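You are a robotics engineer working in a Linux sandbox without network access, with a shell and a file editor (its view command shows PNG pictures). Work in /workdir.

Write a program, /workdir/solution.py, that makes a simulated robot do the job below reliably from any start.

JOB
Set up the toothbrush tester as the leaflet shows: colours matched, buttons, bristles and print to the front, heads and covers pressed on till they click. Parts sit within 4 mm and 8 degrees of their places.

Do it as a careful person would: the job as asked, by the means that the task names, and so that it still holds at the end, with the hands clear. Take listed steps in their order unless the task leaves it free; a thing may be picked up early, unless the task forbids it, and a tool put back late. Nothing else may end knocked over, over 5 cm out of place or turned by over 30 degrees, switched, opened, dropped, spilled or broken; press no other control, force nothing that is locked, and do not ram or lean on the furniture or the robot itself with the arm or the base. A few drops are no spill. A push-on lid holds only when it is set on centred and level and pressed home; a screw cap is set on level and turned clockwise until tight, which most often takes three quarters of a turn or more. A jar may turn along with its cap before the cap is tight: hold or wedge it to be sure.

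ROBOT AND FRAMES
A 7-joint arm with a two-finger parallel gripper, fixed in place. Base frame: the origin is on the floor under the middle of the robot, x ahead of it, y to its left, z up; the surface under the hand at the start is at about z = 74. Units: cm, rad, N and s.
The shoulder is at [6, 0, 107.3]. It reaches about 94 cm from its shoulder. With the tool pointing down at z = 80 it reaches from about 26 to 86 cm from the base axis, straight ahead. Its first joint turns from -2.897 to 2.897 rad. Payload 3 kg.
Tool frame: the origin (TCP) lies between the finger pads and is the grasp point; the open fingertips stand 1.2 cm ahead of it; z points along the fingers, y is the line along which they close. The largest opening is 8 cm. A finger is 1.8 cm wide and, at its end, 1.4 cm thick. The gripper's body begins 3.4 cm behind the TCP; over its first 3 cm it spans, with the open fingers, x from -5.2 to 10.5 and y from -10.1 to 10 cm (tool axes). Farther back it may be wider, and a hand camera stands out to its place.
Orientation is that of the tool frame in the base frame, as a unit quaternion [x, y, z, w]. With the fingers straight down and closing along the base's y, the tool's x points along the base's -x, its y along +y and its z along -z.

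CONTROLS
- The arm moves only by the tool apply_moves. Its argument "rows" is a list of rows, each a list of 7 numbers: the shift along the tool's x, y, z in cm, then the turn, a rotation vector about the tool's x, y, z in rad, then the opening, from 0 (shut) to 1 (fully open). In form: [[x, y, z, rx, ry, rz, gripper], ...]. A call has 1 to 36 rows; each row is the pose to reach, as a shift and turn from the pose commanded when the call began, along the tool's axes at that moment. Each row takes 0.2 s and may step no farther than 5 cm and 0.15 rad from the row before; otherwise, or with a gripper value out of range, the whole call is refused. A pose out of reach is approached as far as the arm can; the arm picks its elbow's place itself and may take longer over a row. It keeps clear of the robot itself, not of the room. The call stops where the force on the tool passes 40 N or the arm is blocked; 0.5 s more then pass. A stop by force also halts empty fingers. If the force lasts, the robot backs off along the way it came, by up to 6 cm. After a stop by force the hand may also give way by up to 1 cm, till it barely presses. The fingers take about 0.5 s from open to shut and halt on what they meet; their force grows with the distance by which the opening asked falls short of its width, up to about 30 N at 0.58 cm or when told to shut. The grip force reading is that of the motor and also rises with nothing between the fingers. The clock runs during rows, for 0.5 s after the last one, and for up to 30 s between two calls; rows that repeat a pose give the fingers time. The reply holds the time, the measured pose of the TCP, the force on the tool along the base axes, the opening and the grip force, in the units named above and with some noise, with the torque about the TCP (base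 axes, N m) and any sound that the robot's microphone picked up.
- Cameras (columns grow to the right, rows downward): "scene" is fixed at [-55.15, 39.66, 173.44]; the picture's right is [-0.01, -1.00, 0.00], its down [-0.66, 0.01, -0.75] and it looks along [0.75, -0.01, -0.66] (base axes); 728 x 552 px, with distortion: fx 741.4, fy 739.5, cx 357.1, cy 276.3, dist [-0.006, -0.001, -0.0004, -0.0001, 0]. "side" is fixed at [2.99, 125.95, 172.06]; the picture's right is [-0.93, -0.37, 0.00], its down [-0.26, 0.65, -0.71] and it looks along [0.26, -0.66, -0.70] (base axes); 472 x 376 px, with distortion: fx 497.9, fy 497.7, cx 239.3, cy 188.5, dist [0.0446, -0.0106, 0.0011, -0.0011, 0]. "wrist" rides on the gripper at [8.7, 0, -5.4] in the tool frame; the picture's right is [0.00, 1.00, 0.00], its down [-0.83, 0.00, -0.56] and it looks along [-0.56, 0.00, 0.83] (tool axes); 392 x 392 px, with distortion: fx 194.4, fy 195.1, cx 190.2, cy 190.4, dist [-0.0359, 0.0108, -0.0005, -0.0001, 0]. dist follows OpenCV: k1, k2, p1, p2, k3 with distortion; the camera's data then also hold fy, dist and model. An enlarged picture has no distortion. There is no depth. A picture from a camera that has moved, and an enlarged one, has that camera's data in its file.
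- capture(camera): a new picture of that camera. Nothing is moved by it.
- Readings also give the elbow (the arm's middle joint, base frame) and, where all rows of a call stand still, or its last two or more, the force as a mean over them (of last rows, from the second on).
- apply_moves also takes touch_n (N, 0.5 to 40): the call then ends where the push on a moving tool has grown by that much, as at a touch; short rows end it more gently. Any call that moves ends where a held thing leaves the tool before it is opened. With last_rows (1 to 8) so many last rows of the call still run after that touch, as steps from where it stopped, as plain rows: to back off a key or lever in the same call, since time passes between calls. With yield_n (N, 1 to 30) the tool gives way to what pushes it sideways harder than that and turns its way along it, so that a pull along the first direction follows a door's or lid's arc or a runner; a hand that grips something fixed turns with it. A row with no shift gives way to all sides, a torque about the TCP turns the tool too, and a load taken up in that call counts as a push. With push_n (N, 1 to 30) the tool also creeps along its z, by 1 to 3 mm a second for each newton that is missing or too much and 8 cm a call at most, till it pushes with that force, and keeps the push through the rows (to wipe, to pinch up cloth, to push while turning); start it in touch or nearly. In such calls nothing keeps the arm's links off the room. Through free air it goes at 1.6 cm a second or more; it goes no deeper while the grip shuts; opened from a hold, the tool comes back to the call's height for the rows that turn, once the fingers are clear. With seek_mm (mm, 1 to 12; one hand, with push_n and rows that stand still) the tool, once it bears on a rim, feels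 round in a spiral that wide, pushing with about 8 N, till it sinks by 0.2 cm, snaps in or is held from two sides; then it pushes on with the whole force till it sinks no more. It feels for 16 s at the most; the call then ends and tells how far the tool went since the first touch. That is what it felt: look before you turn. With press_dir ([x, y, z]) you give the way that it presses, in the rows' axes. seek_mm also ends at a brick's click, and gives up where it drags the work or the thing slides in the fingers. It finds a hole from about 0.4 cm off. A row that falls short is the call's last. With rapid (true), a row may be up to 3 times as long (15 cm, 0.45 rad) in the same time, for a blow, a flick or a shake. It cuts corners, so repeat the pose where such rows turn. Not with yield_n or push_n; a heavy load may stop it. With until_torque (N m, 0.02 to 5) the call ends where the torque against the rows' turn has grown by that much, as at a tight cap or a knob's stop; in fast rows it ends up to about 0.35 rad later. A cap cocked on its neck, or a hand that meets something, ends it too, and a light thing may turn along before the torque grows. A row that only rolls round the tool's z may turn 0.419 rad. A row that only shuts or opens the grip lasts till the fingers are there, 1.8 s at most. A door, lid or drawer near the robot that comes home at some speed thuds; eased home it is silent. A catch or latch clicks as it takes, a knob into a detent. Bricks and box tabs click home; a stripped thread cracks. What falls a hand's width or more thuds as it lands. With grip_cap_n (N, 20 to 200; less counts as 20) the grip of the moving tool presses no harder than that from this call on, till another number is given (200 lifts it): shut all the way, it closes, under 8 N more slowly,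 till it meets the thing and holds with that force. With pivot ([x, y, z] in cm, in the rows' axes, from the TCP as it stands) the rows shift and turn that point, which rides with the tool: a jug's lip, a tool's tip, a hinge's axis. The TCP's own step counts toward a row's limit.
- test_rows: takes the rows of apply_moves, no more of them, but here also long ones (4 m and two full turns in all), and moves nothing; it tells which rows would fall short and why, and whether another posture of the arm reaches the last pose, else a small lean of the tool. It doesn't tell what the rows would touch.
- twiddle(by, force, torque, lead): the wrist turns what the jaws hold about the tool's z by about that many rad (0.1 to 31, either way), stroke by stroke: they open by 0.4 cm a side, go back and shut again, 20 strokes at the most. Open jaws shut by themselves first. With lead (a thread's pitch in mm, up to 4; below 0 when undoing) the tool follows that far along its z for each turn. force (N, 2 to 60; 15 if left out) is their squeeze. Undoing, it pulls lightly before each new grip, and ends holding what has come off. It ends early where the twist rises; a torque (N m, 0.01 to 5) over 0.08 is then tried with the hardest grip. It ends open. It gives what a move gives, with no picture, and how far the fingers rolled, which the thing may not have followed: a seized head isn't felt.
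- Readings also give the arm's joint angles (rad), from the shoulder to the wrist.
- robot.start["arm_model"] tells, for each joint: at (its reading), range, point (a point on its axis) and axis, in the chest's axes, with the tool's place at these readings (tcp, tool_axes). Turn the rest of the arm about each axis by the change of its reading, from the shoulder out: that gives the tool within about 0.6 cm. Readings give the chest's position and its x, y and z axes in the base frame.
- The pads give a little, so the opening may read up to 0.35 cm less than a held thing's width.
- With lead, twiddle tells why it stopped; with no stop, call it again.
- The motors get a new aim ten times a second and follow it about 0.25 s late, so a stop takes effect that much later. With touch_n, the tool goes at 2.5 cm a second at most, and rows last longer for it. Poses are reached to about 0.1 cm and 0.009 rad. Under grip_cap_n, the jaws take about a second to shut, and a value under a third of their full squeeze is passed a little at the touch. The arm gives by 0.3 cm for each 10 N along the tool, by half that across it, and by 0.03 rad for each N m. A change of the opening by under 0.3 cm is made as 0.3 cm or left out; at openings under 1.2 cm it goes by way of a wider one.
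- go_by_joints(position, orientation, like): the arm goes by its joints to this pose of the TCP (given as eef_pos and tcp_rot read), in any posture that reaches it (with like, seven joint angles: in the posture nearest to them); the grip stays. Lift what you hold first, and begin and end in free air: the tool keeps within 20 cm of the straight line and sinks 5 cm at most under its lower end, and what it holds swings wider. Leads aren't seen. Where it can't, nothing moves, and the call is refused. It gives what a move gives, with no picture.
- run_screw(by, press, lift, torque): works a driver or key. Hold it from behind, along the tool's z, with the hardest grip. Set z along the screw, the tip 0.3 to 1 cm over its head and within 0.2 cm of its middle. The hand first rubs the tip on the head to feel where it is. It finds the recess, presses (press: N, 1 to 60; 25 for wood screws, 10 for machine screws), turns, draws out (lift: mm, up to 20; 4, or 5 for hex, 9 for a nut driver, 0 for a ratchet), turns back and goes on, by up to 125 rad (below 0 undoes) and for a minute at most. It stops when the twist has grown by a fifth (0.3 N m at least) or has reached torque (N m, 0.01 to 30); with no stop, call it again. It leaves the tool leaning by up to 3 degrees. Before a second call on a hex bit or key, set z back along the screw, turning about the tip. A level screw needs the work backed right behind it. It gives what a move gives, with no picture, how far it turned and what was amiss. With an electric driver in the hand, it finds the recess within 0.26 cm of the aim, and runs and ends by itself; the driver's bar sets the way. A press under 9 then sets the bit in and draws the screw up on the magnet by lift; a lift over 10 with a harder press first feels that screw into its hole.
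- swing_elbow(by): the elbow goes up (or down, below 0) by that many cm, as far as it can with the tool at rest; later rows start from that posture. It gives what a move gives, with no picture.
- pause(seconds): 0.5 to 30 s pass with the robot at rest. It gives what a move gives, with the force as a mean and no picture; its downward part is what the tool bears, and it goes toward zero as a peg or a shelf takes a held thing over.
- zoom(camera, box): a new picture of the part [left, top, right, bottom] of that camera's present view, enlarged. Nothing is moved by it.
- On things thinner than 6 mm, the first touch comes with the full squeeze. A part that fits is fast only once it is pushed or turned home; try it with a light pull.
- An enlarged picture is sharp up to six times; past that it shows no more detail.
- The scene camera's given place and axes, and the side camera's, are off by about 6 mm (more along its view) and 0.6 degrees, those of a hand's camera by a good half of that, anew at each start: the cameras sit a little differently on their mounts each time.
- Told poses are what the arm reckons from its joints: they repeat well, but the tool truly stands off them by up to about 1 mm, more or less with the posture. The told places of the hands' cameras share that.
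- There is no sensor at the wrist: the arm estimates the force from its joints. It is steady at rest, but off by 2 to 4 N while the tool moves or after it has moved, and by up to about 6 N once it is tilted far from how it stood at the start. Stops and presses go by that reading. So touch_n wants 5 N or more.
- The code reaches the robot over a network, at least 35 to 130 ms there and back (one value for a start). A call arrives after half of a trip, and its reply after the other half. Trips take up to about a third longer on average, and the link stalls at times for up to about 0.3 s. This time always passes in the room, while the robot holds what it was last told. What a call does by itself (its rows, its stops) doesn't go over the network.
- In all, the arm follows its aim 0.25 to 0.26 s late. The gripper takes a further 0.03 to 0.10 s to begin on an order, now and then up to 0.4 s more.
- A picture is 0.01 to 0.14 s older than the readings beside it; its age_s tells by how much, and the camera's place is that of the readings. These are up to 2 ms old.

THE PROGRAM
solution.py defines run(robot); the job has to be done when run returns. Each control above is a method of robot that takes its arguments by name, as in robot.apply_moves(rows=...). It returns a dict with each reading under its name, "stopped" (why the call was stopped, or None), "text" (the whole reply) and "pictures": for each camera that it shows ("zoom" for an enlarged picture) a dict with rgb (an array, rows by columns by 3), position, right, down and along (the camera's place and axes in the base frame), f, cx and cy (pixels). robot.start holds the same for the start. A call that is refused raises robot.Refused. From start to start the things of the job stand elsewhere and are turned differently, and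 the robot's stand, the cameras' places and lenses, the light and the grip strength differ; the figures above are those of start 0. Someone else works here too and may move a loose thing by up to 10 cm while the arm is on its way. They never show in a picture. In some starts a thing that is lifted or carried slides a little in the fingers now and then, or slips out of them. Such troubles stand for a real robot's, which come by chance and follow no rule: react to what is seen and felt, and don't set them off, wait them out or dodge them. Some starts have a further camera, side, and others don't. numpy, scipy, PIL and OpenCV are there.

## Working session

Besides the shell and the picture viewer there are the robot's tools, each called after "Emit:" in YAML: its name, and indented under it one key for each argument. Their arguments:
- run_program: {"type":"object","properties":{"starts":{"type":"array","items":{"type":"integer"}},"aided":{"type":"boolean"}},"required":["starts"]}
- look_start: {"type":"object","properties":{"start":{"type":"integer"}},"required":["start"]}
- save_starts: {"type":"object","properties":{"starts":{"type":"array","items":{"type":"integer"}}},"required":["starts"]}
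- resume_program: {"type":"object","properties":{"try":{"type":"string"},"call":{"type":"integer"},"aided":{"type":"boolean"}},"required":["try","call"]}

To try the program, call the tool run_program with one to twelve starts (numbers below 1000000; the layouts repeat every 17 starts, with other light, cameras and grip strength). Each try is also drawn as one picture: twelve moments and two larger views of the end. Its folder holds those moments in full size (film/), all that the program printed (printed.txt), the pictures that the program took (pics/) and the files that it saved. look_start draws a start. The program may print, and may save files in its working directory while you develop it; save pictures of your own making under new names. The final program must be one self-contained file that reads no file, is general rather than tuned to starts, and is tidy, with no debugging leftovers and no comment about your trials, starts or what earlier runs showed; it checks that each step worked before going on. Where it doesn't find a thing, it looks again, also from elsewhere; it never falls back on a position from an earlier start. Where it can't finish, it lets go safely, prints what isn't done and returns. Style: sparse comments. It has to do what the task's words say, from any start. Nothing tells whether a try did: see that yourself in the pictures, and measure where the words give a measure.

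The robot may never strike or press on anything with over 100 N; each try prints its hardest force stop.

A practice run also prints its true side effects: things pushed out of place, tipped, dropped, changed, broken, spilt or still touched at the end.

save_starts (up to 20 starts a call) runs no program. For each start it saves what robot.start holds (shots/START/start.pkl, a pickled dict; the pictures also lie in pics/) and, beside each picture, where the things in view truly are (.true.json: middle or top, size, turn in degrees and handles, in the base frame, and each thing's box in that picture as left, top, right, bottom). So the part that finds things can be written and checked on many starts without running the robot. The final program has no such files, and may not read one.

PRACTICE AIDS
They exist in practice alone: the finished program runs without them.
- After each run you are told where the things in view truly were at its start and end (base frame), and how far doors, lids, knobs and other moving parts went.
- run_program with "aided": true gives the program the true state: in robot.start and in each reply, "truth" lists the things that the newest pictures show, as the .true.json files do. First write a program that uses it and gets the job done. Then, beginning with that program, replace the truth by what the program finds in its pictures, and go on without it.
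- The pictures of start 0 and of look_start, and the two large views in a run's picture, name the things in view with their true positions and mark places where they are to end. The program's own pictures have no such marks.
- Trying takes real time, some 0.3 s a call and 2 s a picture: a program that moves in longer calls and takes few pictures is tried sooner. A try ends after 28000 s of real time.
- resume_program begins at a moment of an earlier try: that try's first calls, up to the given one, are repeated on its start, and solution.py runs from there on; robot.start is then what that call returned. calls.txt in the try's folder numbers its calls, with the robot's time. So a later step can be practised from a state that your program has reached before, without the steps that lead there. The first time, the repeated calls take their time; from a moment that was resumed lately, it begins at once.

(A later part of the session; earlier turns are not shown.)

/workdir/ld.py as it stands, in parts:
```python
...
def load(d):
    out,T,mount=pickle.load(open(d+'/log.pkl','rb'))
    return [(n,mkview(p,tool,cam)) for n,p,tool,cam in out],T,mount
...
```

View /workdir/v/ends.png

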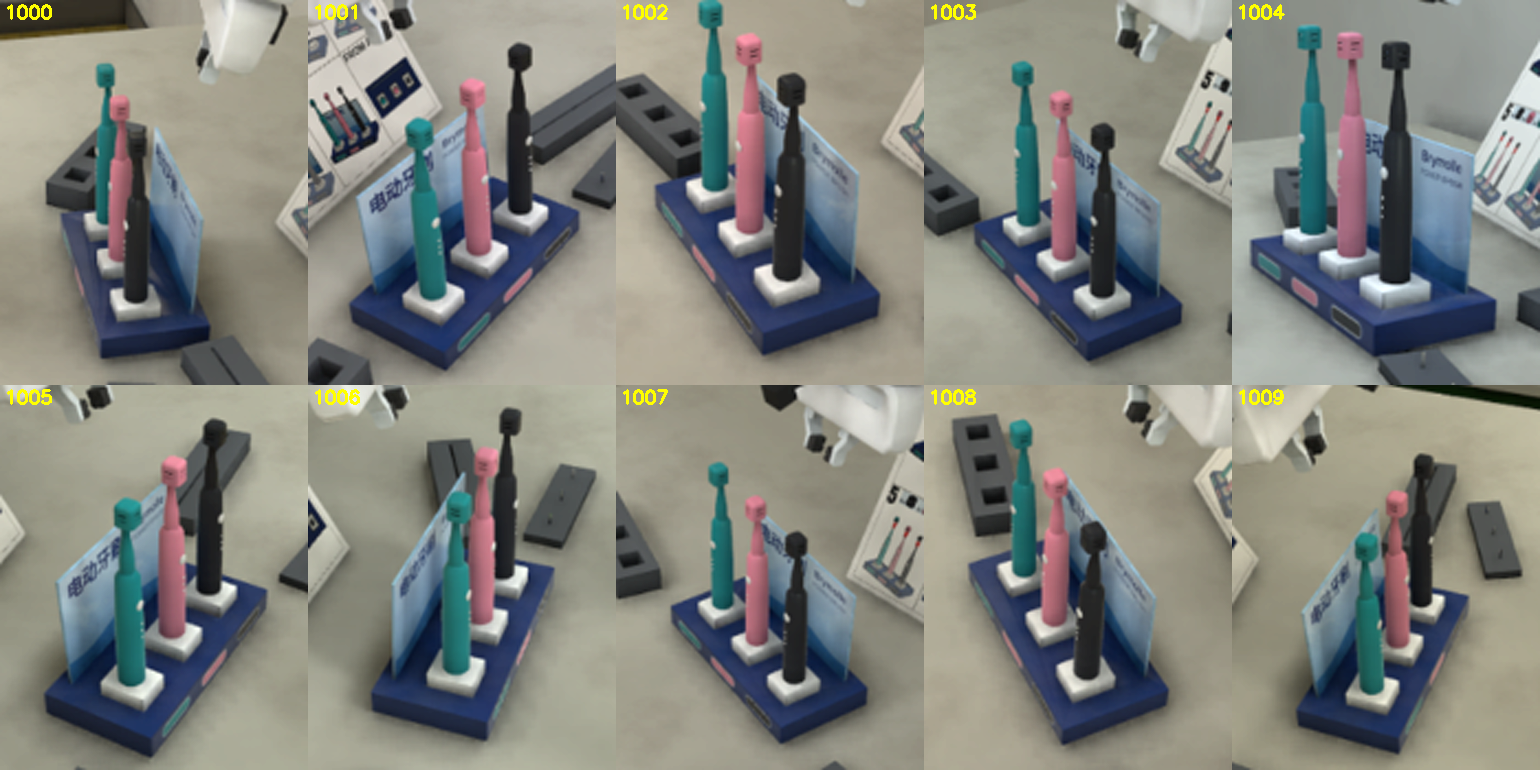

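Emit:
run_program:
  starts: [1010,1011,1012,1013,1014,1015,1016]
  aided: false

```text
start 1010: the program ran to its end; ended at 896 s after 495 calls; force stops 0; side effects: none; picture: runs/033_start1010/film.png
truly, at the start (base frame, cm): brush cradle middle [20.8, 55.2, 75.6], turned -33.0 degrees; teal toothbrush handle middle [27.6, 74.1, 82.0], turned -48.0 degrees; brush cradle middle [42.8, 61.6, 75.6], turned -116.0 degrees; pink toothbrush handle middle [31.7, 69.5, 82.0], turned -48.0 degrees; brush cradle middle [26.4, 35.1, 75.6], turned -98.0 degrees; black toothbrush handle middle [23.5, 78.7, 82.0], turned -48.0 degrees; back card middle [69.7, 32.0, 81.4], turned -26.0 degrees; teal brush head middle [59.4, 23.3, 78.7], turned -49.0 degrees; teal head cover middle [42.0, 19.6, 75.0], turned -16.0 degrees; pink brush head middle [52.2, 31.6, 78.7], turned -49.0 degrees; pink head cover middle [66.4, 18.5, 75.0], turned -57.0 degrees; black brush head middle [55.8, 27.5, 78.7], turned -49.0 degrees; black head cover middle [45.4, 27.1, 75.0], turned -65.0 degrees; tester plinth middle [39.9, 47.0, 75.5], turned -45.0 degrees
truly, at the end (base frame, cm): brush cradle middle [44.6, 40.7, 77.9], turned -45.0 degrees; teal toothbrush handle middle [33.6, 51.8, 85.9], turned -45.0 degrees; brush cradle middle [33.6, 51.7, 77.9], turned -45.0 degrees; pink toothbrush handle middle [39.0, 46.2, 85.9], turned -45.0 degrees; brush cradle middle [39.1, 46.2, 77.9], turned -45.0 degrees; black toothbrush handle middle [44.6, 40.7, 85.9], turned -45.0 degrees; back card middle [43.0, 50.1, 82.2], turned -45.0 degrees; teal brush head middle [33.5, 51.7, 95.0], turned -45.0 degrees; teal head cover middle [33.4, 51.6, 97.6], turned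 -135.0 degrees; pink brush head middle [39.0, 46.1, 95.0], turned -45.0 degrees; pink head cover middle [38.8, 46.0, 97.6], turned -135.0 degrees; black brush head middle [44.5, 40.6, 95.0], turned -45.0 degrees; black head cover middle [44.4, 40.5, 97.6], turned -135.0 degrees; tester plinth middle [39.9, 47.0, 75.5], turned -45.0 degrees; leaflet middle [58.0, 74.7, 87.3], turned -32.0 degrees; handle holder middle [27.6, 74.1, 75.7], turned -48.0 degrees
the teal cover slipped out
the tester is set up

start 1011: the program ran to its end; ended at 866 s after 479 calls; force stops 0; side effects: none; picture: runs/033_start1011/film.png
truly, at the start (base frame, cm): brush cradle middle [28.8, 40.4, 75.6], turned -111.0 degrees; teal toothbrush handle middle [22.8, 66.7, 82.0], turned -24.0 degrees; brush cradle middle [7.1, 66.7, 75.6], turned 52.0 degrees; pink toothbrush handle middle [28.5, 64.2, 82.0], turned -24.0 degrees; brush cradle middle [33.2, 84.0, 75.6], turned -123.0 degrees; black toothbrush handle middle [17.1, 69.2, 82.0], turned -24.0 degrees; back card middle [67.2, 30.0, 81.4], turned -63.0 degrees; teal brush head middle [57.4, 22.9, 78.7], turned -37.0 degrees; teal head cover middle [40.5, 19.5, 75.0], turned -27.0 degrees; pink brush head middle [48.7, 29.5, 78.7], turned -37.0 degrees; pink head cover middle [46.5, 12.7, 75.0], turned -163.0 degrees; black brush head middle [53.1, 26.2, 78.7], turned -37.0 degrees; black head cover middle [43.9, 24.7, 75.0], turned -67.0 degrees; tester plinth middle [39.9, 47.0, 75.5], turned -45.0 degrees; head holder middle [53.1, 26.3, 75.3], turned -37.0 degrees; handle holder middle [22.8, 66.7, 75.7], turned -24.0 degrees
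truly, at the end (base frame, cm): brush cradle middle [33.6, 51.7, 77.9], turned -45.0 degrees; teal toothbrush handle middle [33.6, 51.7, 85.9], turned -45.0 degrees; brush cradle middle [44.6, 40.7, 77.9], turned -45.0 degrees; pink toothbrush handle middle [39.1, 46.2, 85.9], turned -45.0 degrees; brush cradle middle [39.1, 46.2, 77.9], turned -45.0 degrees; black toothbrush handle middle [44.6, 40.8, 85.9], turned -45.0 degrees; back card middle [43.0, 50.1, 82.2], turned -45.0 degrees; teal brush head middle [33.6, 51.6, 95.0], turned -45.0 degrees; teal head cover middle [33.4, 51.5, 97.6], turned 45.0 degrees; pink brush head middle [39.0, 46.2, 95.0], turned -45.0 degrees; pink head cover middle [38.8, 46.0, 97.6], turned -135.0 degrees; black brush head middle [44.5, 40.7, 95.0], turned -45.0 degrees; black head cover middle [44.4, 40.6, 97.6], turned -45.0 degrees; tester plinth middle [39.9, 47.0, 75.5], turned -45.0 degrees; leaflet middle [60.5, 70.5, 87.3], turned -41.0 degrees; handle holder middle [22.8, 66.7, 75.7], turned -24.0 degrees
the tester is set up

start 1012: the program ran to its end; ended at 827 s after 476 calls; force stops 0; side effects: none; picture: runs/033_start1012/film.png
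truly, at the start (base frame, cm): brush cradle middle [58.2, 2.1, 75.6], turned -127.0 degrees; teal toothbrush handle middle [52.7, -15.4, 82.0], turned -119.0 degrees; brush cradle middle [36.6, -14.7, 75.6], turned 108.0 degrees; pink toothbrush handle middle [49.7, -20.9, 82.0], turned -119.0 degrees; brush cradle middle [64.8, -29.3, 75.6], turned 52.0 degrees; black toothbrush handle middle [55.7, -10.0, 82.0], turned -119.0 degrees; back card middle [31.5, -63.3, 81.4], turned -137.0 degrees; teal brush head middle [15.5, -61.4, 78.7], turned -126.0 degrees; teal head cover middle [18.0, -36.9, 75.0], turned -104.0 degrees; pink brush head middle [22.0, -52.5, 78.7], turned -126.0 degrees; pink head cover middle [15.4, -47.5, 75.0], turned 25.0 degrees; black brush head middle [18.7, -57.0, 78.7], turned -126.0 degrees; black head cover middle [18.6, -28.4, 75.0], turned -13.0 degrees; handle holder middle [52.7, -15.4, 75.7], turned -119.0 degrees; tester plinth middle [36.4, -36.4, 75.5], turned -135.0 degrees
truly, at the end (base frame, cm): brush cradle middle [30.1, -41.1, 77.9], turned 45.0 degrees; teal toothbrush handle middle [41.1, -30.1, 85.9], turned -135.0 degrees; brush cradle middle [35.6, -35.6, 77.9], turned 45.0 degrees; pink toothbrush handle middle [35.7, -35.6, 85.9], turned -135.0 degrees; brush cradle middle [41.1, -30.1, 77.9], turned -135.0 degrees; black toothbrush handle middle [30.1, -41.2, 85.9], turned -135.0 degrees; back card middle [39.8, -39.9, 82.2], turned -135.0 degrees; teal brush head middle [41.0, -30.0, 95.0], turned -135.0 degrees; teal head cover middle [40.9, -29.9, 97.6], turned -135.0 degrees; pink brush head middle [35.6, -35.5, 95.0], turned -135.0 degrees; pink head cover middle [35.4, -35.4, 97.6], turned -45.0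 degrees; black brush head middle [30.0, -41.1, 95.0], turned -134.0 degrees; black head cover middle [29.9, -40.9, 97.6], turned -134.0 degrees; tester plinth middle [36.4, -36.4, 75.5], turned -135.0 degrees; leaflet middle [65.4, -55.6, 87.3], turned -142.0 degrees; poster holder middle [31.5, -63.3, 75.3], turned -137.0 degrees
the cradle is not where it seemed to be
the tester is set up

start 1013: the program ran to its end; ended at 644 s after 395 calls; force stops 0; side effects: none; picture: runs/033_start1013/film.png
truly, at the start (base frame, cm): brush cradle middle [11.2, 62.0, 75.6], turned -68.0 degrees; teal toothbrush handle middle [17.4, 72.3, 82.0], turned -39.0 degrees; brush cradle middle [-3.7, 70.5, 75.6], turned 47.0 degrees; pink toothbrush handle middle [22.3, 68.4, 82.0], turned -39.0 degrees; brush cradle middle [20.1, 47.1, 75.6], turned 154.0 degrees; black toothbrush handle middle [12.6, 76.2, 82.0], turned -39.0 degrees; back card middle [61.7, 38.8, 81.4], turned -45.0 degrees; teal brush head middle [57.1, 27.9, 78.7], turned -42.0 degrees; teal head cover middle [43.0, 31.5, 75.0], turned -55.0 degrees; pink brush head middle [49.0, 35.3, 78.7], turned -42.0 degrees; pink head cover middle [51.3, 18.6, 75.0], turned -13.0 degrees; black brush head middle [53.1, 31.6, 78.7], turned -42.0 degrees; black head cover middle [38.3, 28.4, 75.0], turned 107.0 degrees; tester plinth middle [36.4, 50.6, 75.5], turned -45.0 degrees; handle holder middle [17.4, 72.3, 75.7], turned -39.0 degrees; head holder middle [53.2, 31.7, 75.3], turned -42.0 degrees
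truly, at the end (base frame, cm): brush cradle middle [35.5, 49.8, 77.9], turned -45.0 degrees; teal toothbrush handle middle [30.0, 55.2, 85.9], turned -45.0 degrees; brush cradle middle [41.1, 44.3, 77.9], turned -45.0 degrees; pink toothbrush handle middle [35.5, 49.8, 85.9], turned -45.0 degrees; brush cradle middle [30.0, 55.2, 77.9], turned 135.0 degrees; black toothbrush handle middle [41.0, 44.3, 85.9], turned -45.0 degrees; back card middle [39.5, 53.6, 82.2], turned -45.0 degrees; teal brush head middle [29.9, 55.1, 95.0], turned -45.0 degrees; teal head cover middle [29.8, 55.0, 97.6], turned 135.0 degrees; pink brush head middle [35.5, 49.7, 95.0], turned -45.0 degrees; pink head cover middle [35.3, 49.6, 97.6], turned -46.0 degrees; black brush head middle [40.9, 44.2, 95.0], turned -45.0 degrees; black head cover middle [40.8, 44.0, 97.6], turned 135.0 degrees; tester plinth middle [36.4, 50.6, 75.5], turned -45.0 degrees; leaflet middle [53.1, 81.0, 87.3], turned -42.0 degrees; poster holder middle [61.7, 38.8, 75.3], turned -45.0 degrees
the tester is set up

start 1014: the program ran to its end; ended at 1533 s after 867 calls; force stops 0; side effects: tb teal cover on the floor; picture: runs/033_start1014/film.png
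truly, at the start (base frame, cm): brush cradle middle [4.9, 63.4, 75.6], turned -144.0 degrees; teal toothbrush handle middle [28.7, 66.2, 82.0], turned -15.0 degrees; brush cradle middle [35.8, 25.1, 75.6], turned 39.0 degrees; pink toothbrush handle middle [34.7, 64.6, 82.0], turned -15.0 degrees; brush cradle middle [16.1, 58.6, 75.6], turned 137.0 degrees; black toothbrush handle middle [22.7, 67.7, 82.0], turned -15.0 degrees; back card middle [70.7, 28.4, 81.4], turned -41.0 degrees; teal brush head middle [64.4, 14.6, 78.7], turned -53.0 degrees; teal head cover middle [51.3, 12.9, 75.0], turned -109.0 degrees; pink brush head middle [57.7, 23.4, 78.7], turned -53.0 degrees; pink head cover middle [54.9, 6.9, 75.0], turned -59.0 degrees; black brush head middle [61.1, 19.0, 78.7], turned -53.0 degrees; black head cover middle [50.8, 26.8, 75.0], turned -77.0 degrees; tester plinth middle [39.9, 40.0, 75.5], turned -45.0 degrees; handle holder middle [28.7, 66.2, 75.7], turned -15.0 degrees
truly, at the end (base frame, cm): brush cradle middle [44.6, 33.7, 77.9], turned 135.0 degrees; teal toothbrush handle middle [33.6, 44.7, 85.9], turned -46.0 degrees; brush cradle middle [33.6, 44.7, 77.9], turned 135.0 degrees; pink toothbrush handle middle [39.1, 39.2, 85.9], turned -45.0 degrees; brush cradle middle [39.1, 39.1, 77.9], turned 135.0 degrees; black toothbrush handle middle [44.6, 33.7, 85.9], turned -45.0 degrees; back card middle [43.0, 43.0, 82.2], turned -45.0 degrees; teal brush head middle [33.5, 44.6, 95.0], turned -45.0 degrees; teal head cover middle [-12.4, 107.2, 0.9], turned -44.0 degrees; pink brush head middle [39.1, 39.1, 95.0], turned -45.0 degrees; pink head cover middle [38.9, 38.9, 97.6], turned -134.0 degrees; black brush head middle [44.5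, 33.6, 95.0], turned -45.0 degrees; black head cover middle [44.4, 33.5, 97.6], turned -135.0 degrees; tester plinth middle [39.9, 40.0, 75.5], turned -45.0 degrees
the teal cover slipped out
the teal cover slipped out
the teal cover was not found
the teal cover was not found
the teal cover was not found
the teal cover was not found
the teal cover was not found
the teal cover was not found
the pink cover is not where it seemed to be
the black cover slipped out
not done: teal cover

start 1015: the program ran to its end; ended at 1894 s after 1050 calls; force stops 0; side effects: tb teal cover on the floor; picture: runs/033_start1015/film.png
truly, at the start (base frame, cm): brush cradle middle [8.6, 60.2, 75.6], turned -11.0 degrees; teal toothbrush handle middle [24.9, 52.3, 82.0], turned -34.0 degrees; brush cradle middle [22.6, 41.5, 75.6], turned -147.0 degrees; pink toothbrush handle middle [30.0, 48.9, 82.0], turned -34.0 degrees; brush cradle middle [33.7, 22.7, 75.6], turned 13.0 degrees; black toothbrush handle middle [19.7, 55.8, 82.0], turned -34.0 degrees; back card middle [72.0, 18.5, 81.4], turned -33.0 degrees; teal brush head middle [64.4, 7.9, 78.7], turned -56.0 degrees; teal head cover middle [53.4, 5.5, 75.0], turned -33.0 degrees; pink brush head middle [58.3, 17.0, 78.7], turned -56.0 degrees; pink head cover middle [45.2, 10.1, 75.0], turned -9.0 degrees; black brush head middle [61.4, 12.4, 78.7], turned -56.0 degrees; black head cover middle [52.4, 22.3, 75.0], turned -22.0 degrees; tester plinth middle [43.5, 36.4, 75.5], turned -45.0 degrees; handle holder middle [24.9, 52.3, 75.7], turned -34.0 degrees; head holder middle [61.5, 12.5, 75.3], turned -56.0 degrees
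truly, at the end (base frame, cm): brush cradle middle [48.2, 30.1, 77.9], turned -45.0 degrees; teal toothbrush handle middle [37.1, 41.1, 85.9], turned -45.0 degrees; brush cradle middle [37.1, 41.1, 77.9], turned -45.0 degrees; pink toothbrush handle middle [42.7, 35.6, 85.9], turned -45.0 degrees; brush cradle middle [42.7, 35.6, 77.9], turned -45.0 degrees; black toothbrush handle middle [48.2, 30.1, 85.9], turned -45.0 degrees; back card middle [46.5, 39.5, 82.2], turned -45.0 degrees; teal brush head middle [37.1, 41.1, 95.0], turned -45.0 degrees; teal head cover middle [37.8, 30.5, 0.9], turned 20.0 degrees; pink brush head middle [42.6, 35.5, 95.0], turned -45.0 degrees; pink head cover middle [42.4, 35.4, 97.6], turned 44.0 degrees; black brush head middle [48.1, 30.0, 95.0], turned -45.0 degrees; black head cover middle [48.0, 29.9, 97.6], turned -135.0 degrees; tester plinth middle [43.5, 36.4, 75.5], turned -45.0 degrees; handle holder middle [24.9, 52.3, 75.7], turned -34.0 degrees; leaflet middle [57.6, 63.1, 87.3], turned -63.0 degrees
the teal cover slipped out
the teal cover slipped out
the teal cover was not found
the teal cover was not found
the teal cover was not found
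the teal cover was not found
the teal cover was not found
the teal cover was not found
the teal cover was not found
the teal cover was not found
the black cover slipped out
the card slipped out
the card had to be slid, and wants a new look
the card had to be slid, and wants a new look
there is no way to set the card down
not done: teal cover

start 1016: the program ran to its end; ended at 766 s after 431 calls; force stops 0; side effects: none; picture: runs/033_start1016/film.png
truly, at the start (base frame, cm): brush cradle middle [18.6, 55.4, 75.6], turned -180.0 degrees; teal toothbrush handle middle [41.3, 63.8, 82.0], turned -45.0 degrees; brush cradle middle [18.2, 65.6, 75.6], turned -47.0 degrees; pink toothbrush handle middle [45.7, 59.4, 82.0], turned -45.0 degrees; brush cradle middle [56.9, 53.8, 75.6], turned -109.0 degrees; black toothbrush handle middle [36.9, 68.2, 82.0], turned -45.0 degrees; back card middle [81.7, 27.2, 81.4], turned -73.0 degrees; teal brush head middle [72.4, 16.8, 78.7], turned -49.0 degrees; teal head cover middle [54.0, 12.2, 75.0], turned -79.0 degrees; pink brush head middle [65.1, 25.0, 78.7], turned -49.0 degrees; pink head cover middle [64.2, 2.7, 75.0], turned -16.0 degrees; black brush head middle [68.7, 20.9, 78.7], turned -49.0 degrees; black head cover middle [56.2, 24.3, 75.0], turned -25.0 degrees; tester plinth middle [54.1, 40.0, 75.5], turned -45.0 degrees; handle holder middle [41.3, 63.8, 75.7], turned -45.0 degrees
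truly, at the end (base frame, cm): brush cradle middle [58.8, 33.6, 77.9], turned 135.0 degrees; teal toothbrush handle middle [47.8, 44.7, 85.9], turned -45.0 degrees; brush cradle middle [53.2, 39.2, 77.9], turned -45.0 degrees; pink toothbrush handle middle [53.2, 39.2, 85.9], turned -45.0 degrees; brush cradle middle [47.7, 44.7, 77.9], turned 135.0 degrees; black toothbrush handle middle [58.8, 33.6, 85.9], turned -45.0 degrees; back card middle [57.4, 43.2, 82.2], turned -45.0 degrees; teal brush head middle [47.7, 44.6, 95.0], turned -45.0 degrees; teal head cover middle [47.5, 44.5, 97.6], turned -135.0 degrees; pink brush head middle [53.1, 39.1, 95.0], turned -45.0 degrees; pink head cover middle [53.0, 39.0, 97.6], turned -45.0 degrees; black brush head middle [58.7, 33.6, 95.0], turned -45.0 degrees; black head cover middle [58.6, 33.4, 97.6], turned -45.0 degrees; tester plinth middle [54.1, 40.0, 75.5], turned -45.0 degrees; leaflet middle [76.5, 64.6, 87.3], turned -41.0 degrees; handle holder middle [41.3, 63.8, 75.7], turned -45.0 degrees
the cradle is not where it seemed to be
the tester is set up
```

```bash
cd /workdir
for s in 1014 1015 1010; do echo == $s; ls runs/033_start$s/film | tr '\n' ' '; echo; awk '{print $1,$2,$4}' runs/033_start$s/calls.txt | sed -n 270,420p | awk '{printf "%s:%s%s ", $1,substr($3,1,1),($3=="zoom"?"":"@"int($2))}'; echo; done; cat runs/033_start1014/pics/$(ls runs/033_start1014/pics | grep json | sed -n 60p)
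```

```text
== 1014
00_0s.png 01_53s.png 02_99s.png 03_162s.png 04_228s.png 05_363s.png 06_512s.png 07_743s.png 08_870s.png 09_1079s.png 10_1266s.png 11_1533s.png 
270:z 271:a@448 272:a@452 273:a@453 274:a@457 275:g@458 276:a@461 277:g@462 278:a@463 279:z 280:a@466 281:a@467 282:z 283:a@470 284:g@471 285:z 286:a@474 287:a@475 288:z 289:a@478 290:g@479 291:z 292:a@485 293:g@486 294:a@487 295:z 296:a@492 297:g@493 298:a@495 299:z 300:a@499 301:g@500 302:z 303:a@509 304:a@511 305:a@513 306:a@516 307:a@518 308:a@522 309:a@525 310:a@528 311:g@529 312:z 313:a@534 314:g@535 315:a@536 316:z 317:a@541 318:z 319:a@560 320:a@563 321:z 322:a@564 323:a@567 324:a@569 325:a@571 326:z 327:a@576 328:z 329:a@578 330:a@582 331:a@583 332:a@585 333:a@587 334:a@590 335:g@591 336:z 337:a@595 338:g@597 339:z 340:a@600 341:g@601 342:a@602 343:z 344:a@613 345:a@614 346:z 347:a@615 348:a@618 349:a@620 350:a@621 351:z 352:a@627 353:g@629 354:g@630 355:z 356:a@633 357:a@637 358:a@637 359:a@639 360:a@641 361:a@645 362:g@646 363:z 364:a@650 365:g@652 366:z 367:a@655 368:g@656 369:a@657 370:z 371:a@667 372:g@669 373:a@670 374:z 375:a@671 376:a@674 377:a@676 378:a@678 379:z 380:a@686 381:a@687 382:g@688 383:g@689 384:a@692 385:a@694 386:z 387:a@696 388:a@697 389:a@699 390:a@702 391:g@703 392:a@705 393:z 394:a@707 395:a@708 396:z 397:a@711 398:g@713 399:z 400:a@715 401:a@717 402:z 403:a@719 404:g@721 405:z 406:a@725 407:g@726 408:z 409:a@729 410:g@731 411:z 412:a@734 413:g@735 414:z 415:a@738 416:g@739 417:z 418:a@742 419:g@743 420:z 
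== 1015
00_0s.png 01_52s.png 02_111s.png 03_180s.png 04_285s.png 05_441s.png 06_628s.png 07_826s.png 08_1019s.png 09_1258s.png 10_1561s.png 11_1894s.png 
270:g@446 271:a@448 272:z 273:a@453 274:z 275:a@454 276:a@457 277:a@459 278:a@461 279:a@462 280:a@467 281:a@474 282:g@475 283:g@476 284:a@478 285:z 286:a@480 287:g@481 288:a@482 289:z 290:a@486 291:g@487 292:z 293:a@489 294:a@491 295:z 296:a@494 297:g@495 298:z 299:a@499 300:a@501 301:z 302:a@506 303:g@507 304:z 305:a@510 306:g@511 307:a@512 308:z 309:a@532 310:a@533 311:z 312:a@535 313:a@538 314:a@539 315:a@541 316:z 317:a@547 318:a@548 319:a@553 320:g@554 321:a@558 322:g@559 323:a@560 324:z 325:a@563 326:g@564 327:a@565 328:z 329:a@568 330:g@569 331:z 332:a@572 333:a@573 334:z 335:a@576 336:g@577 337:z 338:a@582 339:g@583 340:z 341:a@586 342:g@587 343:z 344:a@591 345:g@592 346:z 347:a@595 348:g@596 349:z 350:a@599 351:g@600 352:z 353:a@605 354:g@607 355:z 356:a@611 357:a@614 358:a@617 359:g@618 360:a@620 361:z 362:a@622 363:g@624 364:a@625 365:z 366:a@628 367:g@629 368:z 369:a@631 370:a@633 371:z 372:a@636 373:g@637 374:z 375:a@641 376:g@642 377:z 378:a@646 379:g@647 380:z 381:a@650 382:g@651 383:z 384:a@654 385:g@655 386:z 387:a@659 388:g@660 389:z 390:a@665 391:g@666 392:z 393:a@670 394:a@673 395:a@676 396:g@677 397:a@679 398:z 399:a@681 400:a@682 401:z 402:a@685 403:g@687 404:z 405:a@689 406:a@691 407:z 408:a@694 409:g@695 410:z 411:a@699 412:g@700 413:z 414:a@703 415:g@705 416:z 417:a@708 418:g@709 419:z 420:a@712 
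== 1010
00_0s.png 01_40s.png 02_73s.png 03_118s.png 04_167s.png 05_208s.png 06_290s.png 07_366s.png 08_510s.png 09_716s.png 10_793s.png 11_896s.png 
270:a@449 271:g@450 272:a@453 273:g@454 274:a@456 275:z 276:a@458 277:a@459 278:z 279:a@462 280:g@463 281:z 282:a@466 283:a@467 284:z 285:a@470 286:g@471 287:z 288:a@476 289:g@477 290:a@479 291:z 292:a@483 293:g@484 294:z 295:a@487 296:z 297:a@509 298:a@512 299:z 300:a@513 301:a@516 302:a@517 303:a@519 304:z 305:a@538 306:a@540 307:g@542 308:g@543 309:z 310:a@546 311:a@549 312:a@550 313:a@552 314:a@554 315:a@560 316:g@561 317:z 318:a@566 319:g@567 320:z 321:a@570 322:g@571 323:a@572 324:z 325:a@587 326:a@588 327:z 328:a@589 329:a@592 330:a@594 331:a@595 332:z 333:a@604 334:a@604 335:g@606 336:z 337:a@608 338:a@612 339:a@613 340:a@614 341:a@617 342:a@620 343:g@621 344:z 345:a@625 346:g@627 347:z 348:a@630 349:g@631 350:a@632 351:z 352:a@642 353:g@644 354:a@645 355:z 356:a@646 357:a@649 358:a@651 359:a@653 360:z 361:a@661 362:a@661 363:g@663 364:g@664 365:a@666 366:a@669 367:z 368:a@671 369:a@672 370:z 371:z 372:a@674 373:a@679 374:z 375:a@680 376:a@682 377:a@683 378:a@684 379:a@685 380:a@688 381:z 382:a@693 383:g@694 384:a@697 385:z 386:a@702 387:g@704 388:z 389:a@705 390:a@708 391:a@710 392:a@711 393:z 394:a@715 395:g@717 396:a@721 397:g@722 398:a@725 399:z 400:a@726 401:a@727 402:a@729 403:z 404:z 405:a@730 406:a@735 407:z 408:a@737 409:a@738 410:a@739 411:a@740 412:a@743 413:z 414:a@747 415:a@749 416:z 417:a@752 418:g@753 419:a@754 420:z 
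{"position": [38.46, 27.59, 95.87], "right": [-0.7052, 0.7089, 0.0066], "down": [0.588, 0.5797, 0.5641], "along": [0.3961, 0.4017, -0.8257], "f": 317.5, "cx": 188.5, "cy": 90.9, "age_s": 0.047}
```

View /workdir/runs/033_start1014/film.png

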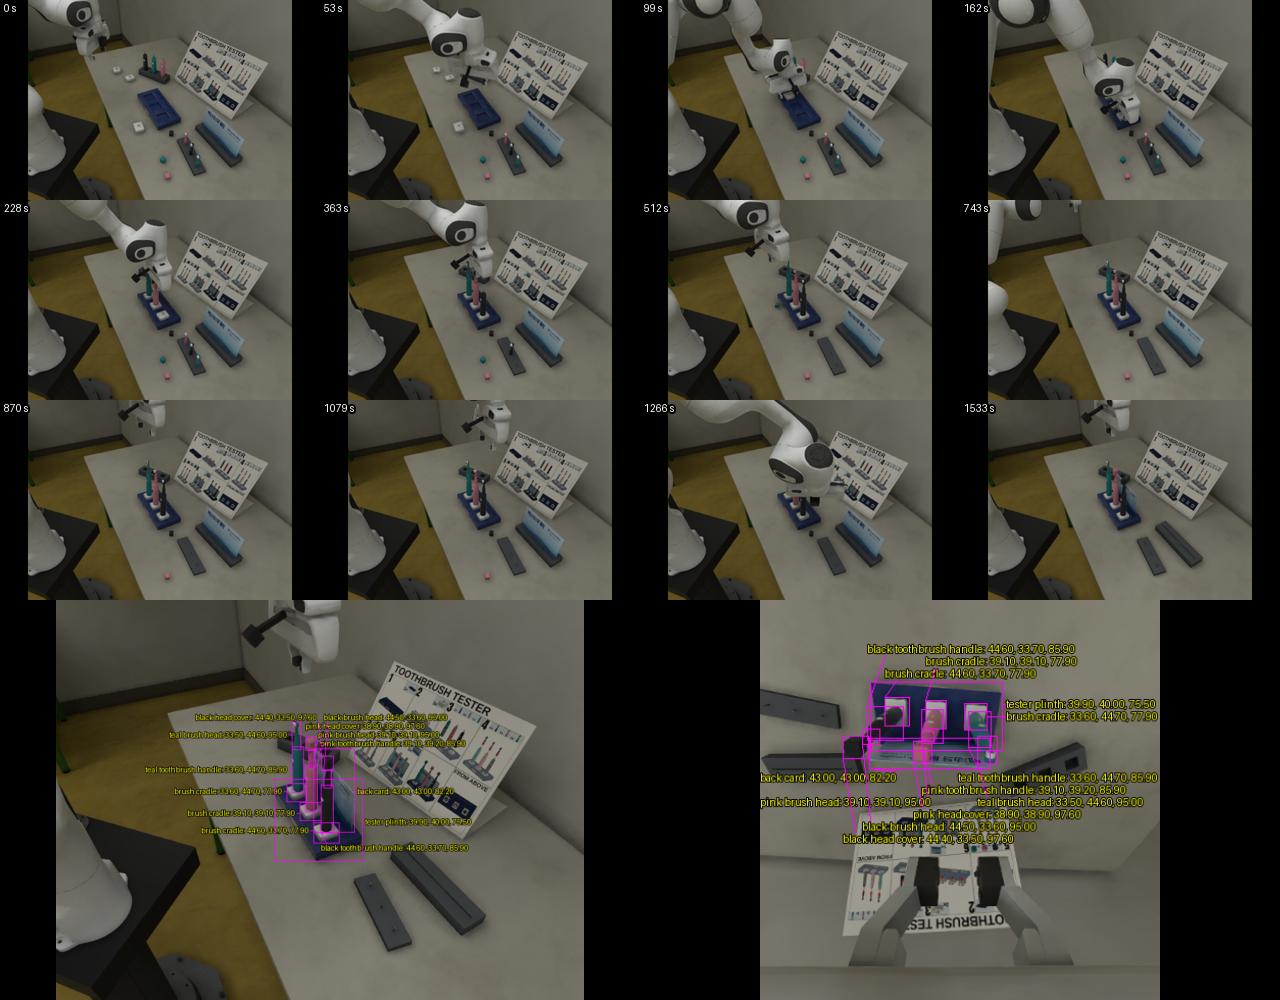

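```bash
cd /workdir; cat > seq.py <<'EOF'
import sys,glob,json,cv2,numpy as np
d,a,b=sys.argv[1],int(sys.argv[2]),int(sys.argv[3])
calls=[l.split() for l in open(d+'/calls.txt')]
pics=sorted(glob.glob(d+'/pics/*_zoom.png'),key=lambda f:int(f.split('/')[-1].split('_')[0]))
zc=[c for c in calls if c[3]=='zoom']
print(len(pics),len(zc))
tiles=[]
for c,f in zip(zc,pics):
    if a<=int(c[0])<=b:
        j=json.load(open(f[:-3]+'json')); im=cv2.resize(cv2.imread(f),(256,256))
        cv2.putText(im,f"{c[0]} {c[1]}s",(4,16),0,0.5,(0,255,255),1); cv2.putText(im,str(np.round(j['position']).astype(int)),(4,250),0,0.5,(0,255,255),1); tiles.append(im)
while len(tiles)%6: tiles.append(tiles[0]*0)
cv2.imwrite('v/seq.png',np.vstack([np.hstack(tiles[i:i+6]) for i in range(0,len(tiles),6)]))
EOF
python seq.py runs/033_start1014 310 412
```

```text
239 239
```

View /workdir/v/seq.png

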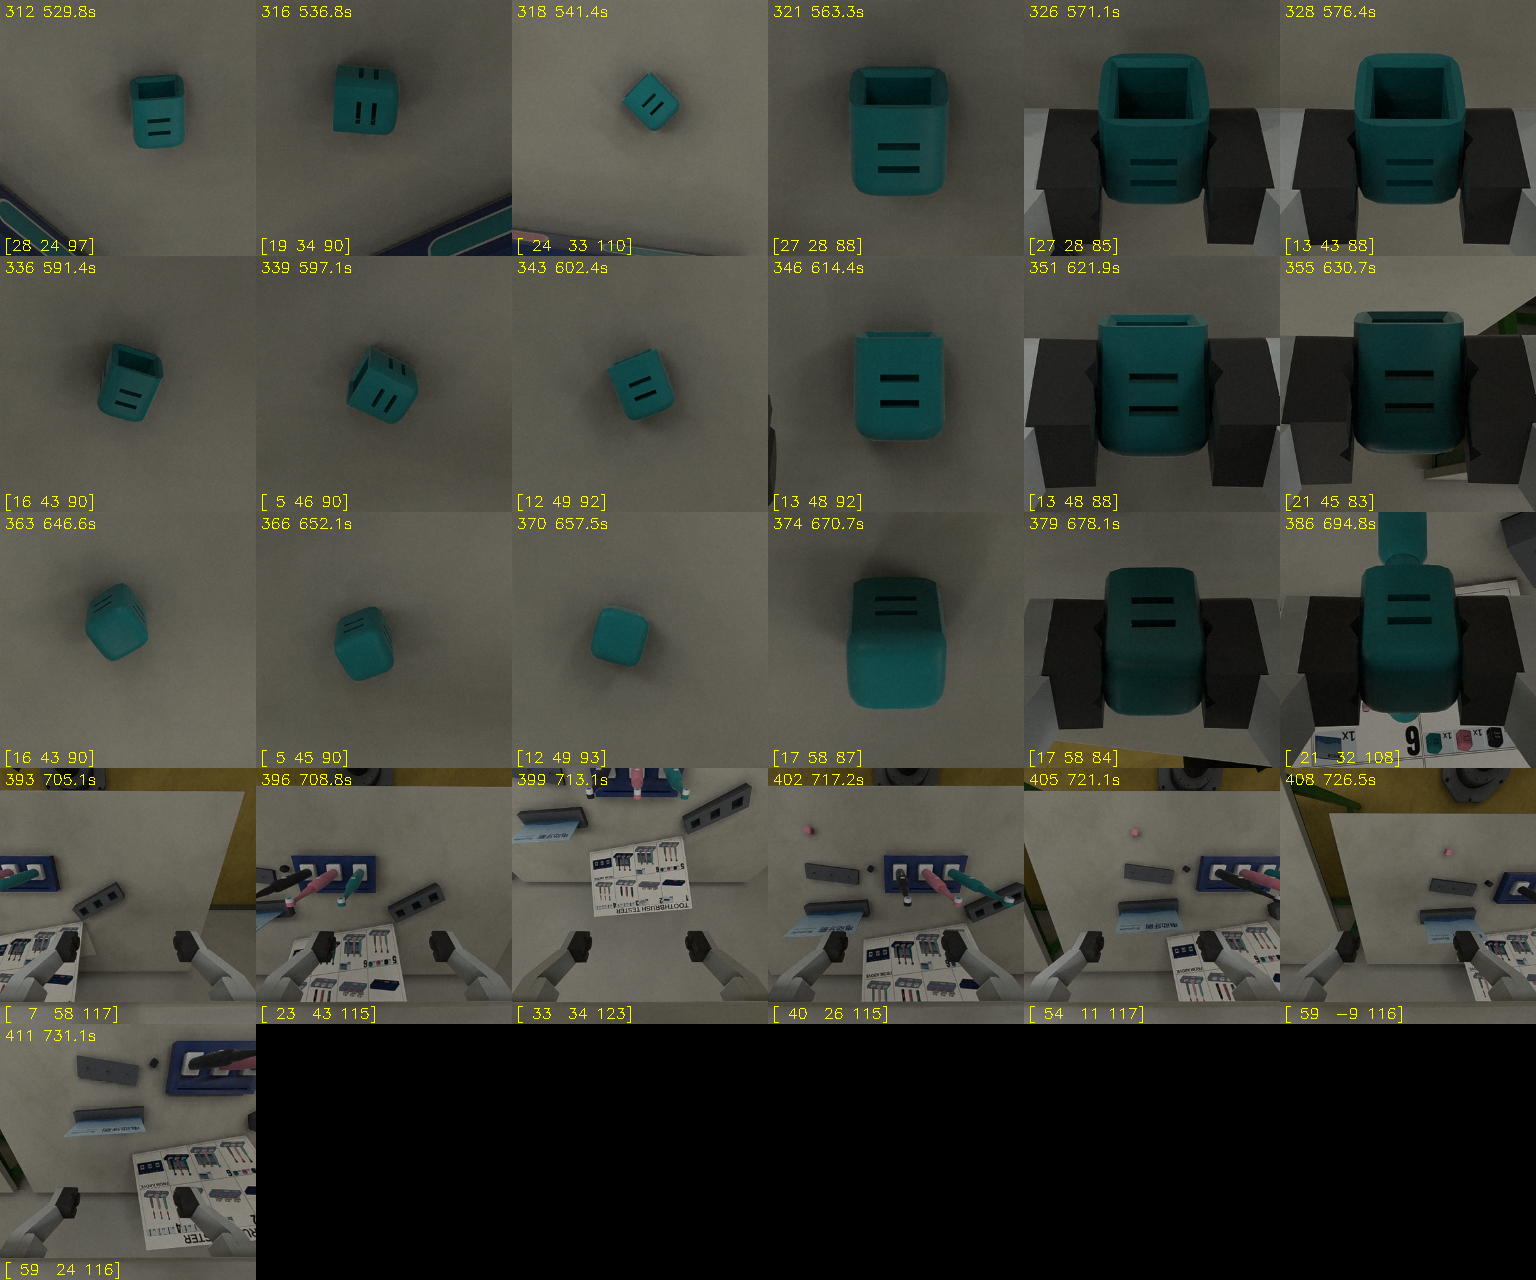

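```bash
cd /workdir; python seq.py runs/033_start1015 270 345
```

```text
289 289
```

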